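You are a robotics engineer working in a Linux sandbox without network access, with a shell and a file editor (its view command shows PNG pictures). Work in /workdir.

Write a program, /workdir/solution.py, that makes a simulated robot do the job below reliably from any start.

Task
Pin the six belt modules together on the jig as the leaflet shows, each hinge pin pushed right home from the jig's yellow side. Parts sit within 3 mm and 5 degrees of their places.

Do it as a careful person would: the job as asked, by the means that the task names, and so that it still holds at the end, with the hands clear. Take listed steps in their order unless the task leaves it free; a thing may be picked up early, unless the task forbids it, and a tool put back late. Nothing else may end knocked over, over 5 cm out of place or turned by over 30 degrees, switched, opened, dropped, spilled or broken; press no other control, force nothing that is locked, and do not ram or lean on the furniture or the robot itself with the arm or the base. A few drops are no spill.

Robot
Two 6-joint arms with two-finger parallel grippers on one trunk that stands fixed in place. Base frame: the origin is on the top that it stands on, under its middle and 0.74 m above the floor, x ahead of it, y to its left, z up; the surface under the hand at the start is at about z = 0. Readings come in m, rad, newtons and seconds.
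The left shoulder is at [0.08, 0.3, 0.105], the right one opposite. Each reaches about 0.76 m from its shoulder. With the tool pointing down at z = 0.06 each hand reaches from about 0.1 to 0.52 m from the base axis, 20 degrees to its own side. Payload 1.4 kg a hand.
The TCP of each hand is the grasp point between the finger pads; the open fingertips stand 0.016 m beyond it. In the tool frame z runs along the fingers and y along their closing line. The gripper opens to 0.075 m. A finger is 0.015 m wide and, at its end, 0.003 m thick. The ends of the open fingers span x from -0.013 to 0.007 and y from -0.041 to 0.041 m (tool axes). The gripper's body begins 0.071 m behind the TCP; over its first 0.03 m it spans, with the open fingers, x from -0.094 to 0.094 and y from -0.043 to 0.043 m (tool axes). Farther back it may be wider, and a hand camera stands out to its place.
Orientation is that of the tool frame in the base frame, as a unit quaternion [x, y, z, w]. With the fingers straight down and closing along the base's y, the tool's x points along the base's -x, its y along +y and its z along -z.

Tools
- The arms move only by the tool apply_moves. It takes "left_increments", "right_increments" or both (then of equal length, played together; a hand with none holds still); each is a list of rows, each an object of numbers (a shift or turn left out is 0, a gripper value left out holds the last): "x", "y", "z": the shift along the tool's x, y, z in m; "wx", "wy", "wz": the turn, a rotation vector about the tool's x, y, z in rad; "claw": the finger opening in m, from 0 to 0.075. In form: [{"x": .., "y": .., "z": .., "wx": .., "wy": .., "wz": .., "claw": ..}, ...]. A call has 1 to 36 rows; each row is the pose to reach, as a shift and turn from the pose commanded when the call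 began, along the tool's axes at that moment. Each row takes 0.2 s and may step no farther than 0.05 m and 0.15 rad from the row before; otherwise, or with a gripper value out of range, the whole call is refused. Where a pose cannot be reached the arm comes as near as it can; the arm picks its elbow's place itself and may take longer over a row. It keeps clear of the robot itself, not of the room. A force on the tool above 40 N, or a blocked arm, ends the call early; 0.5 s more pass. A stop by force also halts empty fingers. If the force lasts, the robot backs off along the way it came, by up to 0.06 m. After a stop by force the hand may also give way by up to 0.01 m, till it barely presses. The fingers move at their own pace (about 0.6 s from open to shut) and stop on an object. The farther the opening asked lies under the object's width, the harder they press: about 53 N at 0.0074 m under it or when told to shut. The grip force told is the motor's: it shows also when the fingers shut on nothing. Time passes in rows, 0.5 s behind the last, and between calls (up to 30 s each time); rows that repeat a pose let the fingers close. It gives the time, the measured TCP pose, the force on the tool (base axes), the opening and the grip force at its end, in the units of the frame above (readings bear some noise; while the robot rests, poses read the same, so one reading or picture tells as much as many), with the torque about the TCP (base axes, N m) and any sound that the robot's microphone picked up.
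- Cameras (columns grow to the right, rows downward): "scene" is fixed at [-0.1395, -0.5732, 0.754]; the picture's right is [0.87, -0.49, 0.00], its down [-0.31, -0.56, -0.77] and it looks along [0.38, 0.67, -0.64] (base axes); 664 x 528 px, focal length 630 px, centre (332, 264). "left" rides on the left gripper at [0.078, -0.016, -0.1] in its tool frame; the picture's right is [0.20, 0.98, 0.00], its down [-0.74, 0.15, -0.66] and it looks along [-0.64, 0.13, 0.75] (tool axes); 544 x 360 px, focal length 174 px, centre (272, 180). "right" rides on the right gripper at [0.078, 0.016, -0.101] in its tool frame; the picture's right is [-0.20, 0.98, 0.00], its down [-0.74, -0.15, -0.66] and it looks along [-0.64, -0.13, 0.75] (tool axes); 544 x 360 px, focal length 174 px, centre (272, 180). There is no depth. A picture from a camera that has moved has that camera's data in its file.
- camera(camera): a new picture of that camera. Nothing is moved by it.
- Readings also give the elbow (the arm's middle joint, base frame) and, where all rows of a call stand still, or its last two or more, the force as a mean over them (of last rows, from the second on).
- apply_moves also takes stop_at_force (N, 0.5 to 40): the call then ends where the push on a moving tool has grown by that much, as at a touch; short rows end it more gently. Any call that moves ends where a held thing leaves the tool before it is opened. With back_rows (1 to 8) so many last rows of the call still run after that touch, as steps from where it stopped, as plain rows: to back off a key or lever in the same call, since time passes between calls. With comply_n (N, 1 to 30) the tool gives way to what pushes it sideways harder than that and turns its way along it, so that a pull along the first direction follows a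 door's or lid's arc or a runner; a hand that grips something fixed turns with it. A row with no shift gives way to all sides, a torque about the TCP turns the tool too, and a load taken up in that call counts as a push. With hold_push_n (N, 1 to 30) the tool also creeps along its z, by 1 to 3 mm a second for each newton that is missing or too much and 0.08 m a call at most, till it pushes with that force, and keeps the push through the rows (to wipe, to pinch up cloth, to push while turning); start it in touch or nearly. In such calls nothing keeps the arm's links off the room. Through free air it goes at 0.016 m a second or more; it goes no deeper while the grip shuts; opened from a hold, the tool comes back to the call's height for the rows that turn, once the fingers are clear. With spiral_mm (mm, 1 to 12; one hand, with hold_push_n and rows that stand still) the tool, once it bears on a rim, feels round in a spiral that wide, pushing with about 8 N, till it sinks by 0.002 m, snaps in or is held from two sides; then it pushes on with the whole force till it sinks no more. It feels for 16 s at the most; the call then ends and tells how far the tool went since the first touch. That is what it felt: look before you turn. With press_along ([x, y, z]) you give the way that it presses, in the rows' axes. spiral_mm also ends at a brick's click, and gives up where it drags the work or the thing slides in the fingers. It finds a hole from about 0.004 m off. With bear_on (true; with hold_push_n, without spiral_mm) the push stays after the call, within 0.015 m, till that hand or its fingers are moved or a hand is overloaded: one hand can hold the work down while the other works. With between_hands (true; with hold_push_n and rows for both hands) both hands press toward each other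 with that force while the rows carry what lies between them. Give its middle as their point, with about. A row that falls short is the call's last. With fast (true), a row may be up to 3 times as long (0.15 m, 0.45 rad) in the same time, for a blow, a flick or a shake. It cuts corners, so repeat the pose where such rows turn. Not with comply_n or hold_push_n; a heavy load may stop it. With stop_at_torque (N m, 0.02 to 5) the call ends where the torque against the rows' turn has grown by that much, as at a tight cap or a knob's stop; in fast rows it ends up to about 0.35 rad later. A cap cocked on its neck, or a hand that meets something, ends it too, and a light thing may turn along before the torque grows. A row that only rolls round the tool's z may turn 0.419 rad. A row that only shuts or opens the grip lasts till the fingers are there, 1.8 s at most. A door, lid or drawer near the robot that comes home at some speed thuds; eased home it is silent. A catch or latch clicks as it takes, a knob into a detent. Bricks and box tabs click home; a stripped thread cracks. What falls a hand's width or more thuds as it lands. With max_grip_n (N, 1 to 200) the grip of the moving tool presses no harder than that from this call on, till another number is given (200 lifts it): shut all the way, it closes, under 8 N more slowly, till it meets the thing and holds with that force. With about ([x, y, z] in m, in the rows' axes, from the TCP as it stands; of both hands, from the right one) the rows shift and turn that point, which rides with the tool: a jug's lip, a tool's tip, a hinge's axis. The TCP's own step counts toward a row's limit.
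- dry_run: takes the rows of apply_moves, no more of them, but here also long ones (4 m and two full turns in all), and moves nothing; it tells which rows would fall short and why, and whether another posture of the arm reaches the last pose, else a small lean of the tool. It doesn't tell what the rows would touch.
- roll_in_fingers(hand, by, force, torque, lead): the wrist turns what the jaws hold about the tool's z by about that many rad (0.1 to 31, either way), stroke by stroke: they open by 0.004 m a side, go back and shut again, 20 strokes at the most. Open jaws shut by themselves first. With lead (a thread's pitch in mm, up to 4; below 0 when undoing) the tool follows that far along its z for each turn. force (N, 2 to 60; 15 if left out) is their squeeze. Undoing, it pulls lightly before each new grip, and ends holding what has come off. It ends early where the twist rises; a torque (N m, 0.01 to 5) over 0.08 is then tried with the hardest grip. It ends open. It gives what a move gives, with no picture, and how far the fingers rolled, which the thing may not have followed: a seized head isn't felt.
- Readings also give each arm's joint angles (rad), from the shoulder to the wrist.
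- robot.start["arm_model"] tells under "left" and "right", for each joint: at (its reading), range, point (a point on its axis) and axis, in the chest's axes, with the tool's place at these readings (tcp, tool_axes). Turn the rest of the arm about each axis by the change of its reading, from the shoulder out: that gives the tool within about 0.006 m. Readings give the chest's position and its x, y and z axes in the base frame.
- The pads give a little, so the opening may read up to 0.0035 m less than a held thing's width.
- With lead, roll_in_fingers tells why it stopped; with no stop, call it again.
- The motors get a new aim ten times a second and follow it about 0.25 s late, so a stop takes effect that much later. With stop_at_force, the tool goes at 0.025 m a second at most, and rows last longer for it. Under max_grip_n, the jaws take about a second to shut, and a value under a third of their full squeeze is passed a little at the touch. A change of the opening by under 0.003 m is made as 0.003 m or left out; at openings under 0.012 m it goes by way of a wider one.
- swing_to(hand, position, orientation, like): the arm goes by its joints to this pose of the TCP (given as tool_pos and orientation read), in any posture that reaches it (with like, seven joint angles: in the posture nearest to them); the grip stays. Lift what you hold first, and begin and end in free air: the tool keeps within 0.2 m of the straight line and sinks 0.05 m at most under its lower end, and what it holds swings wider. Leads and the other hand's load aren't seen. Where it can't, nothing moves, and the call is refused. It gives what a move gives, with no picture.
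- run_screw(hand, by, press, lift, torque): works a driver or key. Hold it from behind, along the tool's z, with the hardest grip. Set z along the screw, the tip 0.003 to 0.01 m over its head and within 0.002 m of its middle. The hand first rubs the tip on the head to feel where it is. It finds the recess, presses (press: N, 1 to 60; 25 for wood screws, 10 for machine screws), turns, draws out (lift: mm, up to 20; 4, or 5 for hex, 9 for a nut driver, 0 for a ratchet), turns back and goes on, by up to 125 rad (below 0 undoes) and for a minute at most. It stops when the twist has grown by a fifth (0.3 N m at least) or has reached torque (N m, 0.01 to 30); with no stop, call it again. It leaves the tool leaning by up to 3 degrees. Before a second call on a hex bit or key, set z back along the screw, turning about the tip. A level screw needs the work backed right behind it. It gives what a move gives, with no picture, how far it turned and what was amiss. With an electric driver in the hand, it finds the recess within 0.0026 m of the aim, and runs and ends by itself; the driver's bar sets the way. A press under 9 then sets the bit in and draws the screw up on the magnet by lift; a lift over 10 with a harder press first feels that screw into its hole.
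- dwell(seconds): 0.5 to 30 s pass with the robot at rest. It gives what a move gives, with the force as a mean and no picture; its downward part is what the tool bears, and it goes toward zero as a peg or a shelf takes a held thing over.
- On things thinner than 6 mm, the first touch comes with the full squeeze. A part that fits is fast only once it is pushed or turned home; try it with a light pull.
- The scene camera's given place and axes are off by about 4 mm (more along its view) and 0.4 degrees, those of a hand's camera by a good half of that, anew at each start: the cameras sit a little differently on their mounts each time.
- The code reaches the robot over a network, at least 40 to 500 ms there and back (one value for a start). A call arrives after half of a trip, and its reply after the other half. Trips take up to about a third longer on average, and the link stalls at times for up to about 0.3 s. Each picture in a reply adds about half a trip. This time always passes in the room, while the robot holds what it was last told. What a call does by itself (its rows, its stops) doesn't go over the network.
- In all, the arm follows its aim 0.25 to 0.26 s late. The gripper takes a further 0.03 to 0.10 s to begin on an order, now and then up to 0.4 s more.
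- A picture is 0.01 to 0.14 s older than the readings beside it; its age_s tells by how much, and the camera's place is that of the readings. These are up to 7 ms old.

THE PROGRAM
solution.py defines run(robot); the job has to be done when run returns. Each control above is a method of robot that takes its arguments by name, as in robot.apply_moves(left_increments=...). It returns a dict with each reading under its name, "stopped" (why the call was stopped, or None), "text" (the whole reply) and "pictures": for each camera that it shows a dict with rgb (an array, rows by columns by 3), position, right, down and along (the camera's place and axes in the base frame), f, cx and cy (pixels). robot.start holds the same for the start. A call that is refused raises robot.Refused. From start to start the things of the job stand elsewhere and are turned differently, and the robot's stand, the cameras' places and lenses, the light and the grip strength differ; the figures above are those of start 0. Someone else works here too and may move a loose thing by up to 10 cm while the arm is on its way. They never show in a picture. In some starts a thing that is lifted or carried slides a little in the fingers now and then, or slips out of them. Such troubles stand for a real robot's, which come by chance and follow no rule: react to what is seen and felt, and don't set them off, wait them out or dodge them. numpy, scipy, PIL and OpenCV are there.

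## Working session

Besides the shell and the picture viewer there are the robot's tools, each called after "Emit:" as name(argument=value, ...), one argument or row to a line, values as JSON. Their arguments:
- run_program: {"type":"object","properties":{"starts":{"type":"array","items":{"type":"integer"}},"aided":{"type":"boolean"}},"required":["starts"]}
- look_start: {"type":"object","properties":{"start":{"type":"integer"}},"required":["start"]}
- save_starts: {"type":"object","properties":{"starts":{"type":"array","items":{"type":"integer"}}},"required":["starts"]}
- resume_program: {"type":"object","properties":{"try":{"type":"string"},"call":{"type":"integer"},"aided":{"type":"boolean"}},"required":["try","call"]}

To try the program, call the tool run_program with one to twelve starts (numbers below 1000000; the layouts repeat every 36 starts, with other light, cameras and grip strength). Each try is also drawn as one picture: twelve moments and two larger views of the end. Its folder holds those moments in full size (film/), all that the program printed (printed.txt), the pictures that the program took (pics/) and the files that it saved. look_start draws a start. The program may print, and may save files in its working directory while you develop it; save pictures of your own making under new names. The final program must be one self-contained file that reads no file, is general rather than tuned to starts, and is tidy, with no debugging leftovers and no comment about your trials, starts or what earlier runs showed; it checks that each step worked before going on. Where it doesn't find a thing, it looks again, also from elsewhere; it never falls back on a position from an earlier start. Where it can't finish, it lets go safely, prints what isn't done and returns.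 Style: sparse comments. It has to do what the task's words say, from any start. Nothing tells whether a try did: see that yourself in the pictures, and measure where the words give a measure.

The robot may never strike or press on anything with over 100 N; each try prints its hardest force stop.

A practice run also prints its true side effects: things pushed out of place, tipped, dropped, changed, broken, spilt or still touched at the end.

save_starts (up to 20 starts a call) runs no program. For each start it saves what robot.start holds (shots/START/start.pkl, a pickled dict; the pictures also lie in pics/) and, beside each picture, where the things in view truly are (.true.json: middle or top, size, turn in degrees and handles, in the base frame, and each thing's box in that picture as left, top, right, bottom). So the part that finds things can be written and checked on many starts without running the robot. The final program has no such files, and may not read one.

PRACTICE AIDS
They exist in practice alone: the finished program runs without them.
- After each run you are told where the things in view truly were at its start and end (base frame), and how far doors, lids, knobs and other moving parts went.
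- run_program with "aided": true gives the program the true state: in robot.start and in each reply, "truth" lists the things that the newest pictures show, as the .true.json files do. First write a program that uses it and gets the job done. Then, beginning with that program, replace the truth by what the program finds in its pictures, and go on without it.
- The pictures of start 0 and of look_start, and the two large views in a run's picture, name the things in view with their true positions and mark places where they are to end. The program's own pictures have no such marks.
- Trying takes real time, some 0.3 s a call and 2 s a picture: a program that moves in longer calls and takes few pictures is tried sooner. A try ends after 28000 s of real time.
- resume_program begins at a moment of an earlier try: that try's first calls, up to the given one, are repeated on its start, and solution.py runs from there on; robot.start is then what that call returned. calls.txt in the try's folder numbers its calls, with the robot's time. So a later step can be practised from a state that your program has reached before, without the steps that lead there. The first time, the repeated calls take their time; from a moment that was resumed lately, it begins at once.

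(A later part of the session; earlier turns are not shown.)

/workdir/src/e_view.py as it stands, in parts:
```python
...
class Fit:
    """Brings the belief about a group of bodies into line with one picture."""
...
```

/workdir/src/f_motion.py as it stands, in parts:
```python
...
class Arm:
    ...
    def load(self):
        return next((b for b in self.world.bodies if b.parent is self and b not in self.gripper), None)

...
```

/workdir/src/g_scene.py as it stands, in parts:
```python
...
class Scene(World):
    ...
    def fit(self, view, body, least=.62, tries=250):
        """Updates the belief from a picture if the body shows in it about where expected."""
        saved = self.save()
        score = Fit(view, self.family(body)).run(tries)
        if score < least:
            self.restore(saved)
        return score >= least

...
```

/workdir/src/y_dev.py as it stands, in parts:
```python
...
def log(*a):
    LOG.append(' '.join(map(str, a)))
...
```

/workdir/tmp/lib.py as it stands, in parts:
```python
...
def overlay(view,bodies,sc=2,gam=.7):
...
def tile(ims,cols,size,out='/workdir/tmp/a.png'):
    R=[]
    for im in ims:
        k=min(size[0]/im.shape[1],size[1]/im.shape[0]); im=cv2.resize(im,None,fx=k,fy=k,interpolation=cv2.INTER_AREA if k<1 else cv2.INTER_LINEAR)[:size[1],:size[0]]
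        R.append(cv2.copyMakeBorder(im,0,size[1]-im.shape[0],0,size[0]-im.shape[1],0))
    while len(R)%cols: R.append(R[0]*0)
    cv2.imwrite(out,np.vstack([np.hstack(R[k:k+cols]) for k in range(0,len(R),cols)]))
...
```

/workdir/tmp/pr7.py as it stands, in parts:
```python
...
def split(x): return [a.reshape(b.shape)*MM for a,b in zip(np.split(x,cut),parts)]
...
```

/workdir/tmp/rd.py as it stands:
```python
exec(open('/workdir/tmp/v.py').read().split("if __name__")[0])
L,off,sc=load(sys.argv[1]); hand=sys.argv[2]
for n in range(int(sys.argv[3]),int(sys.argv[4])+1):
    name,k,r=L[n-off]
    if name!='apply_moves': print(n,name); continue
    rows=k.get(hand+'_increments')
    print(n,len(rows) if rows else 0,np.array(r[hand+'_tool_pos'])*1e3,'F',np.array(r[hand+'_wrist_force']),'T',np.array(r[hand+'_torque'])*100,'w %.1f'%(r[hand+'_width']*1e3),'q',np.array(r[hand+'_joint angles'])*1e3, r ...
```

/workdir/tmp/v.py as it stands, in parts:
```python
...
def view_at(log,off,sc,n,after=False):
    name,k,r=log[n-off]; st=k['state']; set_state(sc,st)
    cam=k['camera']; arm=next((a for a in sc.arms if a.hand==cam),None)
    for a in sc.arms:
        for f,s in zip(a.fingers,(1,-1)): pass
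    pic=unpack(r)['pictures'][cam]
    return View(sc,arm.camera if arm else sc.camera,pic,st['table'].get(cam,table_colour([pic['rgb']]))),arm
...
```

View /workdir/runs/035_start288/film.png

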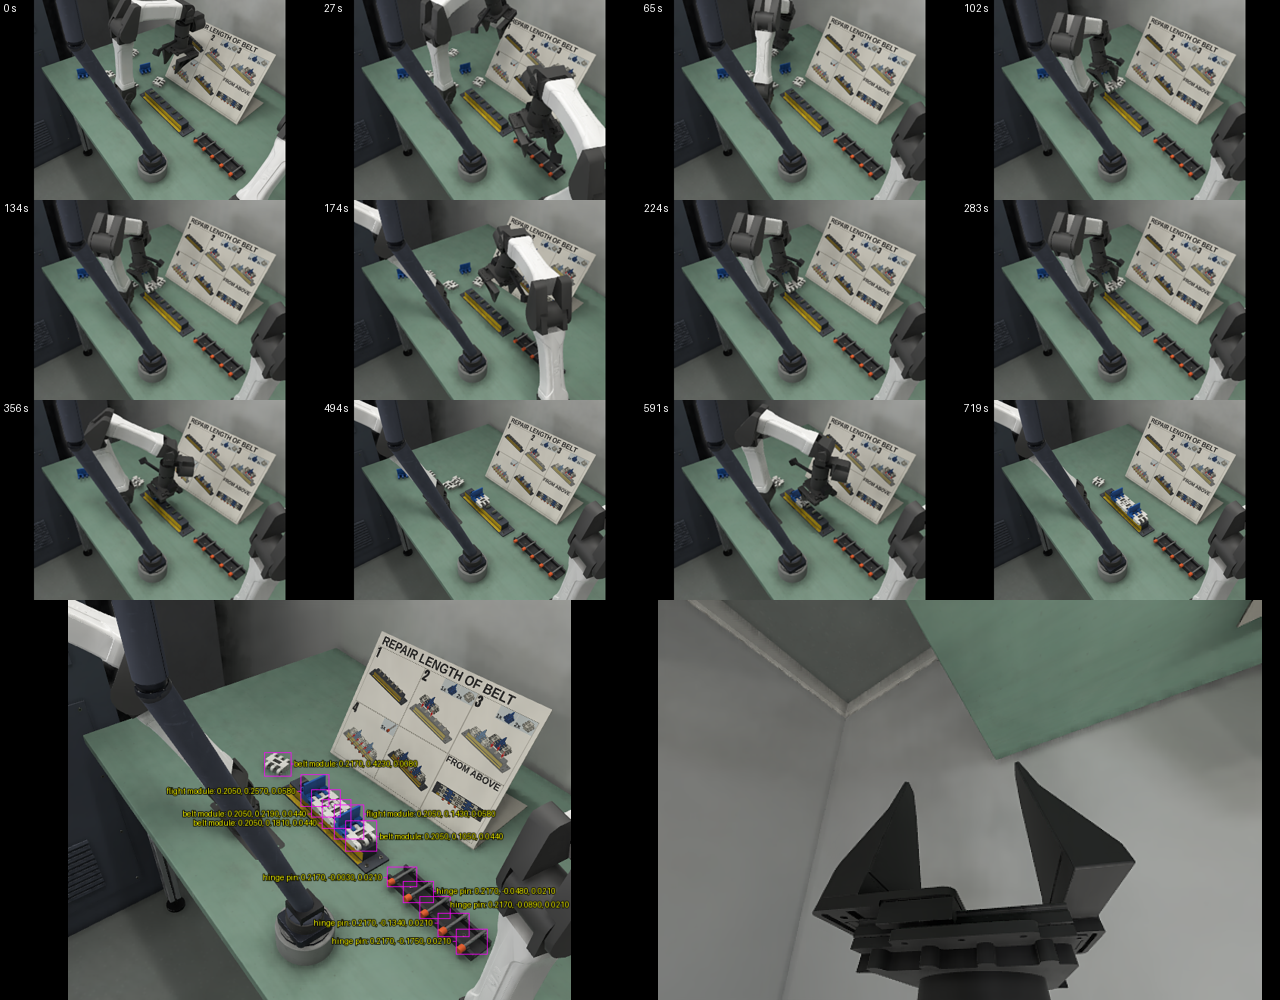

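```bash
cd /workdir && sed -n 30,75p runs/035_start288/log.txt | cut -c1-200; python tmp/rd.py 035_start288 left 28 52; python - <<'E'
import pickle
L=pickle.load(open('/workdir/runs/035_start288/log.pkl','rb'))
for n in range(33,45):
    if L[n][0]=='apply_moves': print(n, L[n][2]['text'][:300].replace('\n',' | '))
E
```

```text
      [34] 1 ok e0.85 c0.89 n471 
   load True 0.3
      [34] 1 ok e0.84 c0.90 n472 
   miss [ 0.3 -0.1  0.7 -3.3  0.5 -3.8]
   seat 0.01 [-0.9  0.2 -2.5  3.4  2.4 -0.4]
TROUBLE module 1 is not on the jig the left arm fell short: out of reach or held up
CHECKPOINT module 1 is not on the jig 41
PLAN 1 [199.9 310.9  86.7] left 0.83 turn 0 grip 0 variant 1 rest None []
      [43] jig ok e0.73 c0.78 n854 [ 0.4  0.   2.   1.3  2.5 -1.6]
      [43] 1 ok e0.81 c0.89 n469 
   load True 0.18
      [43] 1 ok e0.80 c0.89 n470 
      [45] jig ok e0.71 c0.69 n900 [ 0.6 -1.2  1.2 -0.4 -3.7  1.3]
      [45] 1 ok e0.87 c0.90 n471 
   load True 0.22
      [45] 1 ok e0.86 c0.88 n472 
   miss [ 0.  -0.1 -1.1 -4.3  5.7  1.2]
   seat 0.01 [-0.9 -1.1 -2.6 -0.5  2.2 -3.3]
TROUBLE module 1 is not on the jig the left arm fell short: out of reach or held up
CHECKPOINT module 1 is not on the jig 50
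PLAN 1 [202.6 304.2  86.2] left 1.28 turn 0 grip 0 variant 1 rest None []
      [52] jig ok e0.72 c0.72 n858 [ 0.3  0.1  2.2  1.   1.5 -0.6]
      [52] 1 ok e0.80 c0.88 n469 
   load True 0.16
      [52] 1 ok e0.79 c0.88 n469 
      [54] jig ok e0.69 c0.74 n899 [ 0.4 -1.2  1.1 -0.2 -2.7  0.7]
      [54] 1 ok e0.85 c0.89 n471 
   load True 0.19
      [54] 1 ok e0.86 c0.88 n472 
   miss [  0.6  -2.   -0.3 -14.2   2.9   8.5]
      [56] jig ok e0.69 c0.71 n917 [-0.1 -0.9  0.7 -0.3  0.   0.3]
      [56] 1 ok e0.84 c0.90 n471 
   load True 0.14
      [56] 1 ok e0.85 c0.89 n472 
   miss [ 1.1 -1.1  0.3 -8.7 -4.9  4.1]
      [58] jig ok e0.69 c0.73 n898 [ 0.1 -0.9  0.3 -0.8 -0.6  0.2]
      [58] 1 ok e0.84 c0.89 n471 
   load True 0.12
      [58] 1 ok e0.85 c0.88 n472 
   miss [ 0.5 -1.   0.  -7.2  3.4  4.4]
      [60] jig ok e0.69 c0.73 n916 [-0.2 -0.7  0.5  0.   0.7  0.4]
      [60] 1 ok e0.85 c0.89 n471 
   load True 0.13
      [60] 1 ok e0.86 c0.89 n472 
   miss [ 0.2  0.1 -0.4 -2.7 -2.2 -1.7]
   seat 0.01 [ 0.  -0.5 -2.4 -0.   5.  -2.9]
28 29 [210.7 324.9 116.5] F [2.6 0.3 0.8] T [8. 4. 0.] w 54.2 q [-658. -243.    0. 2164. 1405. 1311.  768.] 
29 4 [208.8 310.3 117.8] F [-0.4  0.9  1.1] T [2. 1. 0.] w 54.2 q [-653. -297.    0. 2211. 1426. 1279.  946.] 
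30 camera
31 16 [212.8 302.1  79.3] F [-0.8  0.1 -0.6] T [ 3. -4. -4.] w 54.2 q [-602. -281.    0. 2354. 1250. 1267.  991.] 
32 camera
33 13 [211.8 304.4  80.3] F [-0.4 -0.2 -0.9] T [ 0. -2.  0.] w 54.2 q [-607. -274.    0. 2344. 1257. 1276.  981.] 
34 camera
35 3 [212.6 304.2  75.7] F [-0.4 -0.6  3.6] T [10.  3.  1.] w 54.2 q [-609. -265.    0. 2360. 1234. 1271.  979.] 
36 2 [213.1 304.1  75.4] F [0.2 2.7 5.1] T [-1.  8. -8.] w 54.2 q [-607. -260.    0. 2358. 1234. 1271.  977.] 
37 3 [213.9 299.4  74.5] F [-0.6  1.9 13. ] T [ 5. 15. -7.] w 54.2 q [-613. -253.    0. 2372. 1227. 1236.  976.] 
38 2 [213.8 299.   74.1] F [-0.7  4.8 15.1] T [ 7. 15. -8.] w 54.2 q [-613. -251.    0. 2374. 1227. 1236.  977.] 
39 4 [210.9 302.7  87.1] F [ 0.5 -1.3 -0.9] T [-6. -7.  2.] w 54.2 q [-607. -264.    0. 2318. 1297. 1271.  972.] 
40 3 [207.5 307.8  86.2] F [ 0.  -0.2 -1. ] T [-4. -2. -2.] w 54.2 q [-599. -264.    0. 2304. 1307. 1321.  977.] 
41 3 [207.8 314.1 106.2] F [-0.5 -0.3 -0.8] T [-1. -3. -1.] w 54.2 q [-625. -265.    0. 2224. 1393. 1326.  953.] 
42 2 [211.4 316.6 120.5] F [ 0.2 -0.7 -1.5] T [ 1. -3.  0.] w 54.2 q [-665. -276.    0. 2183. 1429. 1286.  923.] 
43 camera
44 16 [212.2 304.4  82.3] F [-0.7 -1.1 -0.5] T [-3. -3. -2.] w 54.2 q [-607. -274.    0. 2337. 1264. 1276.  976.] 
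45 camera
46 4 [213.2 305.5  75.7] F [0.  0.2 3.5] T [11.  3. -1.] w 54.2 q [-611. -257.    0. 2353. 1236. 1274.  976.] 
47 4 [214.3 302.   74.8] F [ 0.5  1.9 10.7] T [ 5. 12. -7.] w 54.2 q [-614. -246.    0. 2363. 1229. 1248.  974.] 
48 2 [214.1 301.7  74.3] F [ 1.5  5.8 16.1] T [  8.  23. -10.] w 54.2 q [-618. -244.    0. 2365. 1229. 1244.  972.] 
49 4 [210.4 303.9  87.3] F [-0.4 -0.3 -0.6] T [-4. -6.  4.] w 54.2 q [-611. -264.    0. 2314. 1300. 1276.  974.] 
50 3 [210.6 307.7 106.2] F [-0.7 -1.7 -2.1] T [ 1. -5.  3.] w 54.2 q [-620. -279.    0. 2244. 1377. 1286.  962.] 
51 2 [212.9 317.6 119.1] F [ 0.1 -1.2 -0.9] T [ 0. -4.  8.] w 54.2 q [-660. -264.    0. 2180. 1424. 1292.  922.] 
52 camera
33 clock: 94.0 | left_tool_pos: [0.2118, 0.3044, 0.0803] | left_orientation: [0.712, -0.681, 0.127, 0.118] | left_wrist_force: [-0.4, -0.2, -0.9] | left_torque: [0.0, -0.02, 0.0] | left_width: 0.0542 | left_finger_force: 52.2 | left_joint angles: [-0.607, -0.274, 0.0, 2.344, 1.257, 1.276, 0.981] | left_elbow: [0.018, 
35 clock: 96.3 | left_tool_pos: [0.2126, 0.3042, 0.0757] | left_orientation: [0.712, -0.68, 0.128, 0.118] | left_wrist_force: [-0.4, -0.6, 3.6] | left_torque: [0.1, 0.03, 0.01] | left_width: 0.0542 | left_finger_force: 52.1 | left_joint angles: [-0.609, -0.265, 0.0, 2.36, 1.234, 1.271, 0.979] | left_elbow: [0.0199, 0.
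36 clock: 97.8 | left_tool_pos: [0.2131, 0.3041, 0.0754] | left_orientation: [0.711, -0.681, 0.129, 0.12] | left_wrist_force: [0.2, 2.7, 5.1] | left_torque: [-0.01, 0.08, -0.08] | left_width: 0.0542 | left_finger_force: 52.1 | left_joint angles: [-0.607, -0.26, 0.0, 2.358, 1.234, 1.271, 0.977] | left_elbow: [0.021, 0.
37 clock: 99.2 | left_tool_pos: [0.2139, 0.2994, 0.0745] | left_orientation: [0.712, -0.675, 0.145, 0.13] | left_wrist_force: [-0.6, 1.9, 13.0] | left_torque: [0.05, 0.15, -0.07] | left_width: 0.0542 | left_finger_force: 51.9 | left_joint angles: [-0.613, -0.253, 0.0, 2.372, 1.227, 1.236, 0.976] | left_elbow: [0.022, 
38 clock: 100.4 | left_tool_pos: [0.2138, 0.299, 0.0741] | left_orientation: [0.712, -0.674, 0.144, 0.131] | left_wrist_force: [-0.7, 4.8, 15.1] | left_torque: [0.07, 0.15, -0.08] | left_width: 0.0542 | left_finger_force: 52.0 | left_joint angles: [-0.613, -0.251, 0.0, 2.374, 1.227, 1.236, 0.977] | left_elbow: [0.0231
39 clock: 102.0 | left_tool_pos: [0.2109, 0.3027, 0.0871] | left_orientation: [0.709, -0.681, 0.127, 0.129] | left_wrist_force: [0.5, -1.3, -0.9] | left_torque: [-0.06, -0.07, 0.02] | left_width: 0.0542 | left_finger_force: 52.0 | left_joint angles: [-0.607, -0.264, 0.0, 2.318, 1.297, 1.271, 0.972] | left_elbow: [0.01
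40 clock: 103.5 | left_tool_pos: [0.2075, 0.3078, 0.0862] | left_orientation: [0.708, -0.687, 0.102, 0.124] | left_wrist_force: [0.0, -0.2, -1.0] | left_torque: [-0.04, -0.02, -0.02] | left_width: 0.0542 | left_finger_force: 52.2 | left_joint angles: [-0.599, -0.264, 0.0, 2.304, 1.307, 1.321, 0.977] | left_elbow: [0.0
41 clock: 105.0 | left_tool_pos: [0.2078, 0.3141, 0.1062] | left_orientation: [0.71, -0.686, 0.102, 0.123] | left_wrist_force: [-0.5, -0.3, -0.8] | left_torque: [-0.01, -0.03, -0.01] | left_width: 0.0542 | left_finger_force: 52.2 | left_joint angles: [-0.625, -0.265, 0.0, 2.224, 1.393, 1.326, 0.953] | left_elbow: [0.0
42 clock: 106.2 | left_tool_pos: [0.2114, 0.3166, 0.1205] | left_orientation: [0.712, -0.681, 0.128, 0.114] | left_wrist_force: [0.2, -0.7, -1.5] | left_torque: [0.01, -0.03, 0.0] | left_width: 0.0542 | left_finger_force: 52.7 | left_joint angles: [-0.665, -0.276, 0.0, 2.183, 1.429, 1.286, 0.923] | left_elbow: [0.019,
44 clock: 111.0 | left_tool_pos: [0.2122, 0.3044, 0.0823] | left_orientation: [0.71, -0.683, 0.128, 0.117] | left_wrist_force: [-0.7, -1.1, -0.5] | left_torque: [-0.03, -0.03, -0.02] | left_width: 0.0542 | left_finger_force: 51.7 | left_joint angles: [-0.607, -0.274, 0.0, 2.337, 1.264, 1.276, 0.976] | left_elbow: [0.0
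```

```bash
cd /workdir && export OMP_NUM_THREADS=1 && sed -n '/__main__/,$p' tmp/v.py; python tmp/v.py 035_start288 34 -f; cat tmp/q2.py; cat src/e_view.py
```

```text
if __name__=='__main__':
    a=[x for x in sys.argv[1:] if x[0]!='-']; fl=[x for x in sys.argv[1:] if x[0]=='-']
    log,off,sc=load(a[0]); ims=[]
    for n in map(int,a[1:]):
        v,arm=view_at(log,off,sc,n)
        if '-f' in fl:
            if arm and arm.load: sc.fit(v,arm.load)
            for b in (sc.jig,sc.rack):
                if sc.shown(v,b)>.3: sc.fit(v,b)
        s=5 if '-c' in fl else 2
        im=overlay(v,[] if '-n' in fl else [b for b in sc.bodies if b.kind not in('leaflet','palm') and sc.shown(v,b)>.05],s)
        if '-c' in fl:
            c=(v.project(carry(arm.pose,[[0,0,.01]]))[0]).astype(int)
            im=im[max(c[1]-75,0)*s:(c[1]+45)*s,(c[0]-80)*s:(c[0]+80)*s]
        cv2.putText(im,str(n),(5,20),0,.7,(0,255,255),2); ims.append(im)
    tile(ims,min(2,len(ims)) if len(ims)<5 else 3,(800,600) if len(ims)<5 else (600,450))
exec(open('/workdir/tmp/v.py').read().split("if __name__")[0])
L,off,sc=load(sys.argv[1]); hand=sys.argv[2]; arm=next(a for a in sc.arms if a.hand==hand)
for n in range(int(sys.argv[3]),int(sys.argv[4])+1):
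    name,k,r=L[n-off]
    if name=='camera':
        v,_=view_at(L,off,sc,n); sc.fit(v,sc.jig)
        print(n,'truth',[(t['name'][:5],np.array(t['centre'])*1e3,t['yaw'],t['tilt'],t['foot_top_z']) for t in r.get('truth',[]) if t['centre'][2]>.025 and abs(t['centre'][1]-arm.pose[1,3])<.04 and t['name']!='leaflet']); continue
    if name!='apply_moves' or hand+'_increments' not in k: continue
    arm.note(r)
    print(n,len(k[hand+'_increments']),'tip',carry(arm.pose,FINGERTIP)*1e3,'z',arm.pose[:3,2]*100,'F',np.array(r[hand+'_wrist_force']),'w %.1f'%(r[hand+'_width']*1e3), r['stopped'] or '')


# ---------------------------------------------------------------- pictures

def ramp(value, zero, one):
    return np.clip((value - zero) / (one - zero), 0, 1)


def table_colour(images):
    pixels = np.vstack([image.reshape(-1, 3)[::7] for image in images]) + 4.0
    red, blue = np.log(pixels[:, 1] / pixels[:, 0]), np.log(pixels[:, 1] / pixels[:, 2])
    green = (pixels[:, 1] > 45) & (red > .05) & (blue > 0) & (red + blue > .25) & (red + blue < 1.2)
    return np.median(pixels[green], 0) - 4 if green.sum() > 500 else np.array([102., 123., 105.])


def colour_maps(rgb, table):
    """How well each pixel suits each colour, judged against the table's green."""
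    logs = np.log((cv2.GaussianBlur(rgb.astype(np.float32), (0, 0), .6) + 8) / np.float32(table + 8))
    a, b, light = logs[..., 0] - logs[..., 1], logs[..., 2] - logs[..., 1], logs.mean(-1)
    blue, orange = ramp(b - a, .2, .45), ramp(a, .42, .6) * ramp(b, .15, 0)
    yellow = ramp(b, -.12, -.35) * (1 - orange) * ramp(a, .1, .2)
    plain = np.clip(1 - blue - orange - yellow, 0, 1)
    green = plain * ramp(a + b, .21, .11) * ramp(light, -1.2, -.7) * ramp(light, .65, .45)
    grey = plain - green
    white = grey * (.6 + .4 * ramp(light, -.9, .1)) * ramp(light, -1.5, -1.)
    return np.stack([green, white, blue, yellow, orange, grey * ramp(light, .1, -.4), grey + .4 * green, np.full_like(a, .5)])


class View:
    """A picture with the camera that took it and how the arms stood."""

    def __init__(self, world, camera, picture, table):
        self.world, self.camera, self.rgb = world, camera, picture["rgb"]
        self.focal, self.centre = picture["f"], np.array([picture["cx"], picture["cy"]]) - .5
        self.size = np.array(self.rgb.shape[1::-1])
        self.postures = [(arm.read, arm.width) for arm in world.arms]
        self.maps = colour_maps(self.rgb, table)
        root = np.sqrt(self.rgb.astype(np.float32) / 255)
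        light = root @ np.float32([.3, .59, .11])
        self.tones = np.dstack([light, root[..., 0] - light, root[..., 2] - light])
        self.blurred = {}
        self.open = self.unhidden()

    def recall(self):
        for arm, posture in zip(self.world.arms, self.postures):
            arm.assume(*posture)

    def pixels(self, seen):
        return seen[..., :2] / np.maximum(seen[..., 2:], .005) * self.focal + self.centre

    def project(self, points):
        return self.pixels(carry(inv(self.camera.pose), points))

    def rays(self, uv):
        return unit(np.c_[(uv - self.centre) / self.focal, np.ones(len(uv))]) @ self.camera.pose[:3, :3].T

    def ground(self, uv, height):
        """Where a pixel's ray meets a level plane."""
        ray, origin = self.rays(np.array([uv]))[0], self.camera.place
        return origin + ray * (height - origin[2]) / min(ray[2], -.02)

    def inside(self, uv, border=0):
        return ((uv >= border) & (uv <= self.size - 1 - border)).all(-1)

    def at(self, image, uv, *layer):
        u, v = np.moveaxis(np.clip(uv + .5, 0, self.size - 1).astype(np.int32), -1, 0)
        return image[(*layer, v, u)]

    def soft(self, blur):
        if blur not in self.blurred:
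            self.blurred[blur] = np.stack([cv2.GaussianBlur(m, (0, 0), blur) for m in self.maps]) if blur else self.maps
        return self.blurred[blur]

    def outline(self, body):
        mask = np.zeros(self.rgb.shape[:2], np.uint8)
        T = inv(self.camera.pose) @ body.pose
        for solid in body.shape.solids:
            seen = carry(T, solid.corners)
            if seen[:, 2].max() > .01:
                cv2.fillConvexPoly(mask, cv2.convexHull(self.pixels(seen).round().astype(np.int32)), 1)
        return mask

    def unhidden(self):
        """Where no arm but the camera's own gripper may stand in the way."""
        mask = np.ones(self.rgb.shape[:2], np.uint8)
        balls = [TORSO] + [arm.balls(arm.q, POST + LINKS[:1 if arm is self.camera.parent else None], 0) for arm in self.world.arms]
        for *place, radius in np.vstack(balls):
            seen = carry(inv(self.camera.pose), place)
            if seen[2] > 1.2 * radius:
                rim = cv2.convexHull(self.pixels(seen + radius * BALL).round().astype(np.int32))
                cv2.fillConvexPoly(mask, rim, 0)
        return mask > 0

    def beyond_gripper(self, group=()):
        """The open part of the picture, less the own gripper and its load unless these are looked at."""
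        arm, mask = self.camera.parent, self.open
        if arm is not None and not any(body.parent is arm for body in group):
            for body in self.world.bodies:
                if body.parent is arm:
                    mask = mask & (cv2.dilate(self.outline(body), np.ones((3, 3))) == 0)
        return mask

    def blobs(self, colour, height, least):
        """Patches of a colour as (place, area, share of table around), reckoned on a level plane."""
        free = self.beyond_gripper()
        strong = self.maps[colour] > (.88 if colour == WHITE else .5)
        mask = cv2.morphologyEx((strong & free).astype(np.uint8), cv2.MORPH_CLOSE, np.ones((3, 3)))
        _, _, stats, middles = cv2.connectedComponentsWithStats(mask)
        found = []
        for pixels, uv in zip(stats[1:, 4], middles[1:]):
            if pixels >= 4:
                place, right, down = (self.ground(uv + step, height) for step in ([0, 0], [1, 0], [0, 1]))
                area = pixels * norm(np.cross(right - place, down - place))
                if area > least and -.1 < place[0] < .75 and abs(place[1]) < .9:
                    ring = self.project(place * [1, 1, 0] + .05 * RING)
                    ring = ring[self.inside(ring) & self.at(free, ring)]
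                    found.append((place, area, self.at(self.maps[TABLE], ring).sum() / max(len(ring), 1)))
        return found


RING = np.array([(np.cos(a), np.sin(a), 0) for a in np.arange(24) * np.pi / 12])
BALL = unit(np.array([p for p in itertools.product((-1, 0, 1), repeat=3) if any(p)], float))


class Fit:
    """Brings the belief about a group of bodies into line with one picture."""

    def __init__(self, view, group):
        self.view, self.group, self.world = view, group, view.world
        self.others = [body for body in self.world.bodies if body not in group]
        self.open = view.beyond_gripper(group)
        self.step = np.zeros(len(self.world.cov))
        self.rng = np.random.default_rng(0)

    def move(self, step):
        self.world.shift(step)
        self.step += step

    def patches(self, count):
        """Points on the group and just around it, with the colours that they should show."""
        view, origin = self.view, self.view.camera.place
        shape = np.max([view.outline(body) for body in self.group], 0)
        rim = int(np.clip(np.sqrt(shape.sum()) / 7, 2, 12))
        v, u = np.nonzero(cv2.dilate(shape, cv2.getStructuringElement(cv2.MORPH_ELLIPSE, (2 * rim + 1,) * 2)))
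        rays = view.rays(np.c_[u, v][self.rng.permutation(len(u))[:count]])
        depth, colour, owner = cast(self.group, origin, rays)
        own = owner >= 0
        if own.sum() < 8:
            return None
        nearest = (rays @ rays[own].T).argmax(1)
        depth = np.where(own, depth, np.minimum(depth, depth[own][nearest]))
        behind, backdrop, _ = cast(self.others, origin, rays)
        keep = (behind > depth - MM) & (own | (backdrop != OTHER))
        colour = np.where(own, colour, backdrop)[keep]
        kinds = colour + 8 * own[keep]
        weight = np.bincount(kinds)[kinds] ** -.5
        return (origin + rays * depth[:, None])[keep], colour, weight / max(weight.sum(), 1e-9), own[keep]

    def agreement(self, uv, colour, weight, blur):
        seen = weight * (self.view.inside(uv) & self.view.at(self.open, uv))
        return (dot(seen, self.view.at(self.view.soft(blur), uv, colour)) + .35 * (1 - seen.sum(-1))), seen.sum(-1)

    def search(self, tries):
        """Cross-entropy search on the colours, within the present doubt."""
        view = self.view
        H = self.group[0].sway() - view.camera.sway()
        values, vectors = np.linalg.eigh(H @ self.world.cov @ H.T)
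        vectors, roots = vectors[:, values > 1e-12], np.sqrt(values[values > 1e-12])
        to_state = self.world.cov @ H.T @ vectors / roots
        where, scatter = np.zeros(len(roots)), 1.3 * np.eye(len(roots))
        for _ in range(3):
            found = self.patches(600)
            if found is None or not len(found[0]):
                return
            points, colour, weight, _ = found
            T, twists = inv(view.camera.pose), (vectors * roots).T
            flow = np.float32((twists[:, None, :3] + np.cross(twists[:, None, 3:], points)) @ T[:3, :3].T)
            seen, best = np.float32(carry(T, points)), np.zeros(len(roots))
            for _ in range(4):
                steps = best + self.rng.normal(size=(tries, len(roots))) @ scatter.T
                steps[0] = best
                uv = view.pixels(seen + np.tensordot(np.float32(steps), flow, 1))
                reach = np.median(norm(uv - uv[0]))
                if reach < .8:
                    break
                score = self.agreement(uv, colour, weight, int(2 ** np.clip(np.log2(reach / 4) // 1, -1, 3)))[0]
                elite = steps[np.argsort(.002 * dot(steps + where, steps + where) - score)[:tries // 14]]
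                best = elite[:len(elite) // 2].mean(0)
                scatter = np.linalg.cholesky(.8 * np.atleast_2d(np.cov(elite.T)) + .2 * scatter @ scatter.T)
                tries = min(tries, 250)
            self.move(to_state @ best)
            where += best
            if reach < .8:
                return

    def edges(self):
        """Per body, the edge samples in sight and the colours on their two sides."""
        view, origin, found = self.view, self.view.camera.place, []
        for body in self.group:
            shape, T = body.shape, body.pose
            sight = shape.points - carry(inv(T), origin)
            a, b = dot(shape.faces_a, sight) < 0, dot(shape.faces_b, sight) < 0
            ahead = (carry(T, shape.points) - origin) @ view.camera.pose[:3, 2] > .02
            index = np.flatnonzero(ahead & ((a != b) | (a & b & (dot(shape.faces_a, shape.faces_b) < .85))))
            uv = self.lay(body, index)[1]
            index = index[view.inside(uv, 4) & view.at(self.open, uv)]
            points, uv, normal, length = self.lay(body, index)
            rays = view.rays(np.vstack([uv, uv - 1.3 * normal, uv + 1.3 * normal]))
            depth, colour, owner = (x.reshape(3, -1) for x in cast(self.group + self.others, origin, rays))
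            distance = norm(points - origin)
            crowded = ((owner[1:] >= len(self.group)) & (depth[1:] < distance - 3 * MM)).any(0)
            keep = (depth[0] > distance - .8 * MM) & ~crowded
            found.append((body, index[keep], colour[1:, keep], np.minimum(length[keep], 3)))
        return found

    def lay(self, body, index):
        shape, T = body.shape, body.pose
        points = carry(T, shape.points[index])
        uv = self.view.project(points)
        along = (self.view.project(points + 1e-4 * shape.tangents[index] @ T[:3, :3].T) - uv) / 1e-4
        return points, uv, unit(along)[:, ::-1] * [1, -1], norm(along) * shape.lengths[index]

    def trace(self, uv, normal, colours, reach):
        """The likeliest edge on each normal, and the trust in it."""
        view, offsets = self.view, np.arange(-reach - 1, reach + 1.01, .5)
        line, profile = uv[:, None] + offsets[:, None] * normal[:, None], 0
        for side in (-.8, 0, .8):
            spots = np.float32(line + side * normal[:, None, ::-1] * [-1, 1])
            profile += cv2.remap(view.tones, spots[..., 0], spots[..., 1], cv2.INTER_LINEAR, borderMode=cv2.BORDER_REPLICATE) / 3
        slope, offsets = norm(profile[:, 3:] - profile[:, :-3]), offsets[1:-2] + .25
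        before, here, after = slope[:, :-2], slope[:, 1:-1], slope[:, 2:]
        offsets = offsets[1:-1] + .25 * np.clip((before - after) / np.minimum(before - 2 * here + after, -1e-6), -1, 1)
        suits = 1
        for colour, side in zip(colours, (-1.6, 1.6)):
            spots = uv[:, None] + (offsets + side)[..., None] * normal[:, None]
            suits = suits * (.2 + .8 * view.at(view.maps, spots, colour[:, None]))
        trust = ((here >= before) & (here > after)) * ramp(here, .02, .08) * np.sqrt(suits)
        pick = np.arange(len(uv)), (trust * np.exp(-.5 * (offsets / (.6 * reach)) ** 2)).argmax(1)
        return uv + offsets[pick][:, None] * normal, trust[pick]

    def refine(self, reaches):
        """Iterated Kalman update on the edges; gives the share of them that were found."""
        view, cov = self.view, self.world.cov
        for k, reach in enumerate(reaches):
            if k in (0, len(reaches) - 2):
                edges = [edge for edge in self.edges() if len(edge[1])]
            marks = []
            for body, index, colours, length in edges:
                _, uv, normal, _ = self.lay(body, index)
                target, trust = self.trace(uv, normal, colours, reach)
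                border = np.where(colours[0] != colours[1], 1, .5 if reach < 3 else .1)
                marks.append((body, index, target, normal, trust, length * border))
            for _ in range(2):
                A, b, self.found = np.zeros_like(cov), np.zeros(len(cov)), {}
                T, own = view.camera.pose, view.camera.sway()
                for body, index, target, normal, trust, length in marks:
                    points = carry(body.pose, body.shape.points[index])
                    seen = carry(inv(T), points)
                    miss = dot(target - view.pixels(seen), normal)
                    pull = np.c_[normal, -dot(normal, seen[:, :2]) / seen[:, 2]] * view.focal / seen[:, 2:] @ T[:3, :3].T
                    J, H = np.c_[pull, np.cross(points, pull)], body.sway() - own
                    weight = length * trust / (1 + (miss / (.33 * reach)) ** 2) / EDGE_NOISE ** 2
                    A += H.T @ (J.T * weight @ J) @ H
                    b += H.T @ (J.T @ (weight * miss))
                    self.found[body] = np.array([dot(length, np.minimum(2 * trust, 1) * (abs(miss) < .8)), length.sum()])
                gain = np.linalg.solve(np.eye(len(cov)) + cov @ A, cov)
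                self.move(gain @ (b + A @ self.step) - self.step)
        self.world.cov = (gain + gain.T) / 2
        hits, self.length = sum(self.found.values(), np.zeros(2))
        return hits / max(self.length, 30)

    def run(self, tries=250):
        """Fits, and gives a score from 0 to 1."""
        if tries:
            self.search(tries)
        self.edge_score = self.refine((4, 3, 2, 1.5))
        found, self.colour_score, self.seen = self.patches(1200), 0.0, 0.0
        if found is not None and len(found[0]):
            points, colour, weight, own = found
            uv = self.view.project(points)
            scores = []
            for part in (own, ~own):
                seen = weight * part * self.view.at(self.open, uv)
                scores.append((dot(seen, self.view.at(self.view.maps, uv, colour)) + 1e-4) / (seen.sum() + 2e-4))
            self.colour_score = min(scores[0], np.mean(scores))
        return np.sqrt(self.edge_score * self.colour_score)


EDGE_NOISE = 2.0    # px, for one px of edge; generous, since neighbours err alike
```

View /workdir/tmp/a.png

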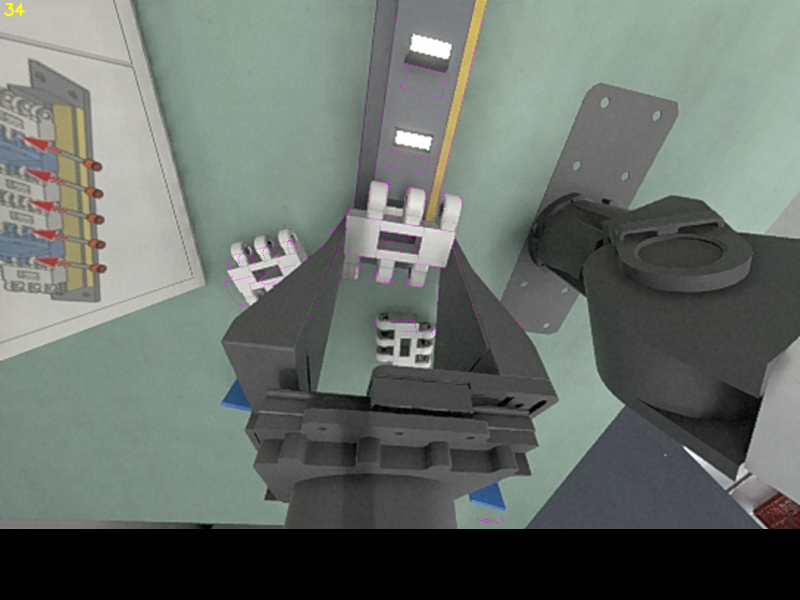

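```bash
cd /workdir && export OMP_NUM_THREADS=1 && sed -n '1,/__main__/p' tmp/v.py; cat > tmp/q9.py <<'E'
exec(open('/workdir/tmp/v.py').read().split("if __name__")[0])
L,off,sc=load('035_start288'); ims=[]
for n in (27,30,34):
    v,arm=view_at(L,off,sc,n)
    print(n,sc.jig.place*1e3, np.sqrt(np.diag(sc.cov)[sc.jig.slot])*1e3, arm.bias.value*1e3, arm.play.value*1e3,np.sqrt(np.diag(sc.cov)[arm.bias.slot])*1e3)
    for f in (0,1):
        if f: sc.fit(v,sc.jig); print('  ',sc.jig.place*1e3,Fit.last.edge_score if hasattr(Fit,'last') else '')
        im=overlay(v,[sc.jig],5)
        ims.append(im[:900,900:1900] if n>27 else im[:1200,:1500])
tile(ims,2,(600,540))
E
python tmp/q9.py
```

```text
"""v.py run n1 n2 ... : pictures of these calls with the belief BEFORE (state) drawn in; -c crop"""
exec(open('/workdir/tmp/lib.py').read())
exec(open('/workdir/src/y_dev.py').read().split('_view = Scene.view')[0])
def load(run):
    log=pickle.load(open(f'/workdir/runs/{run}/log.pkl','rb'))
    calls=open(f'/workdir/runs/{run}/calls.txt').read().split('\n')
    last=int([c for c in calls if c[:1].isdigit()][-1].split()[0])
    off=last-(len(log)-1) if 'ck_' in ''.join(glob.glob(f'/workdir/runs/{run}/*')) and not open(f'/workdir/runs/{run}/solution.py').read().count('RESUME = None') else 0
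    class R: start=unpack(log[0][2])
    return log,off,Scene(R)
def view_at(log,off,sc,n,after=False):
    name,k,r=log[n-off]; st=k['state']; set_state(sc,st)
    cam=k['camera']; arm=next((a for a in sc.arms if a.hand==cam),None)
    for a in sc.arms:
        for f,s in zip(a.fingers,(1,-1)): pass
    pic=unpack(r)['pictures'][cam]
    return View(sc,arm.camera if arm else sc.camera,pic,st['table'].get(cam,table_colour([pic['rgb']]))),arm
if __name__=='__main__':
27 [202.7 202.6   0. ] [1.2 1.2 0.  0.  0.  3.3] [ 28.2  -3.5  13.9 -25.2  49.3 -33.9] [-1.4  0.1  1.7 -2.8  2.4 -2.8] [5.6 5.2 6.4 5.2 4.6 5.9]
   [202.9 202.6   0. ] 
30 [202.9 202.6   0. ] [1.1 1.2 0.  0.  0.  3.3] [ 27.2  -3.6  13.9 -25.6  48.5 -35.2] [-0.1 -0.   0.1 -0.2  0.1 -0.2] [5.4 5.  6.1 5.  4.3 5.6]
   [202.6 203.5   0. ] 
34 [202.4 204.3   0. ] [0.9 1.  0.  0.  0.  3.2] [ 24.2 -12.1  26.1 -29.8  48.  -36.2] [ 1.1 -1.   7.3  3.8 -5.9  3.9] [4.9 4.2 4.6 4.  3.5 5.1]
   [202.4 204.5   0. ] 
```

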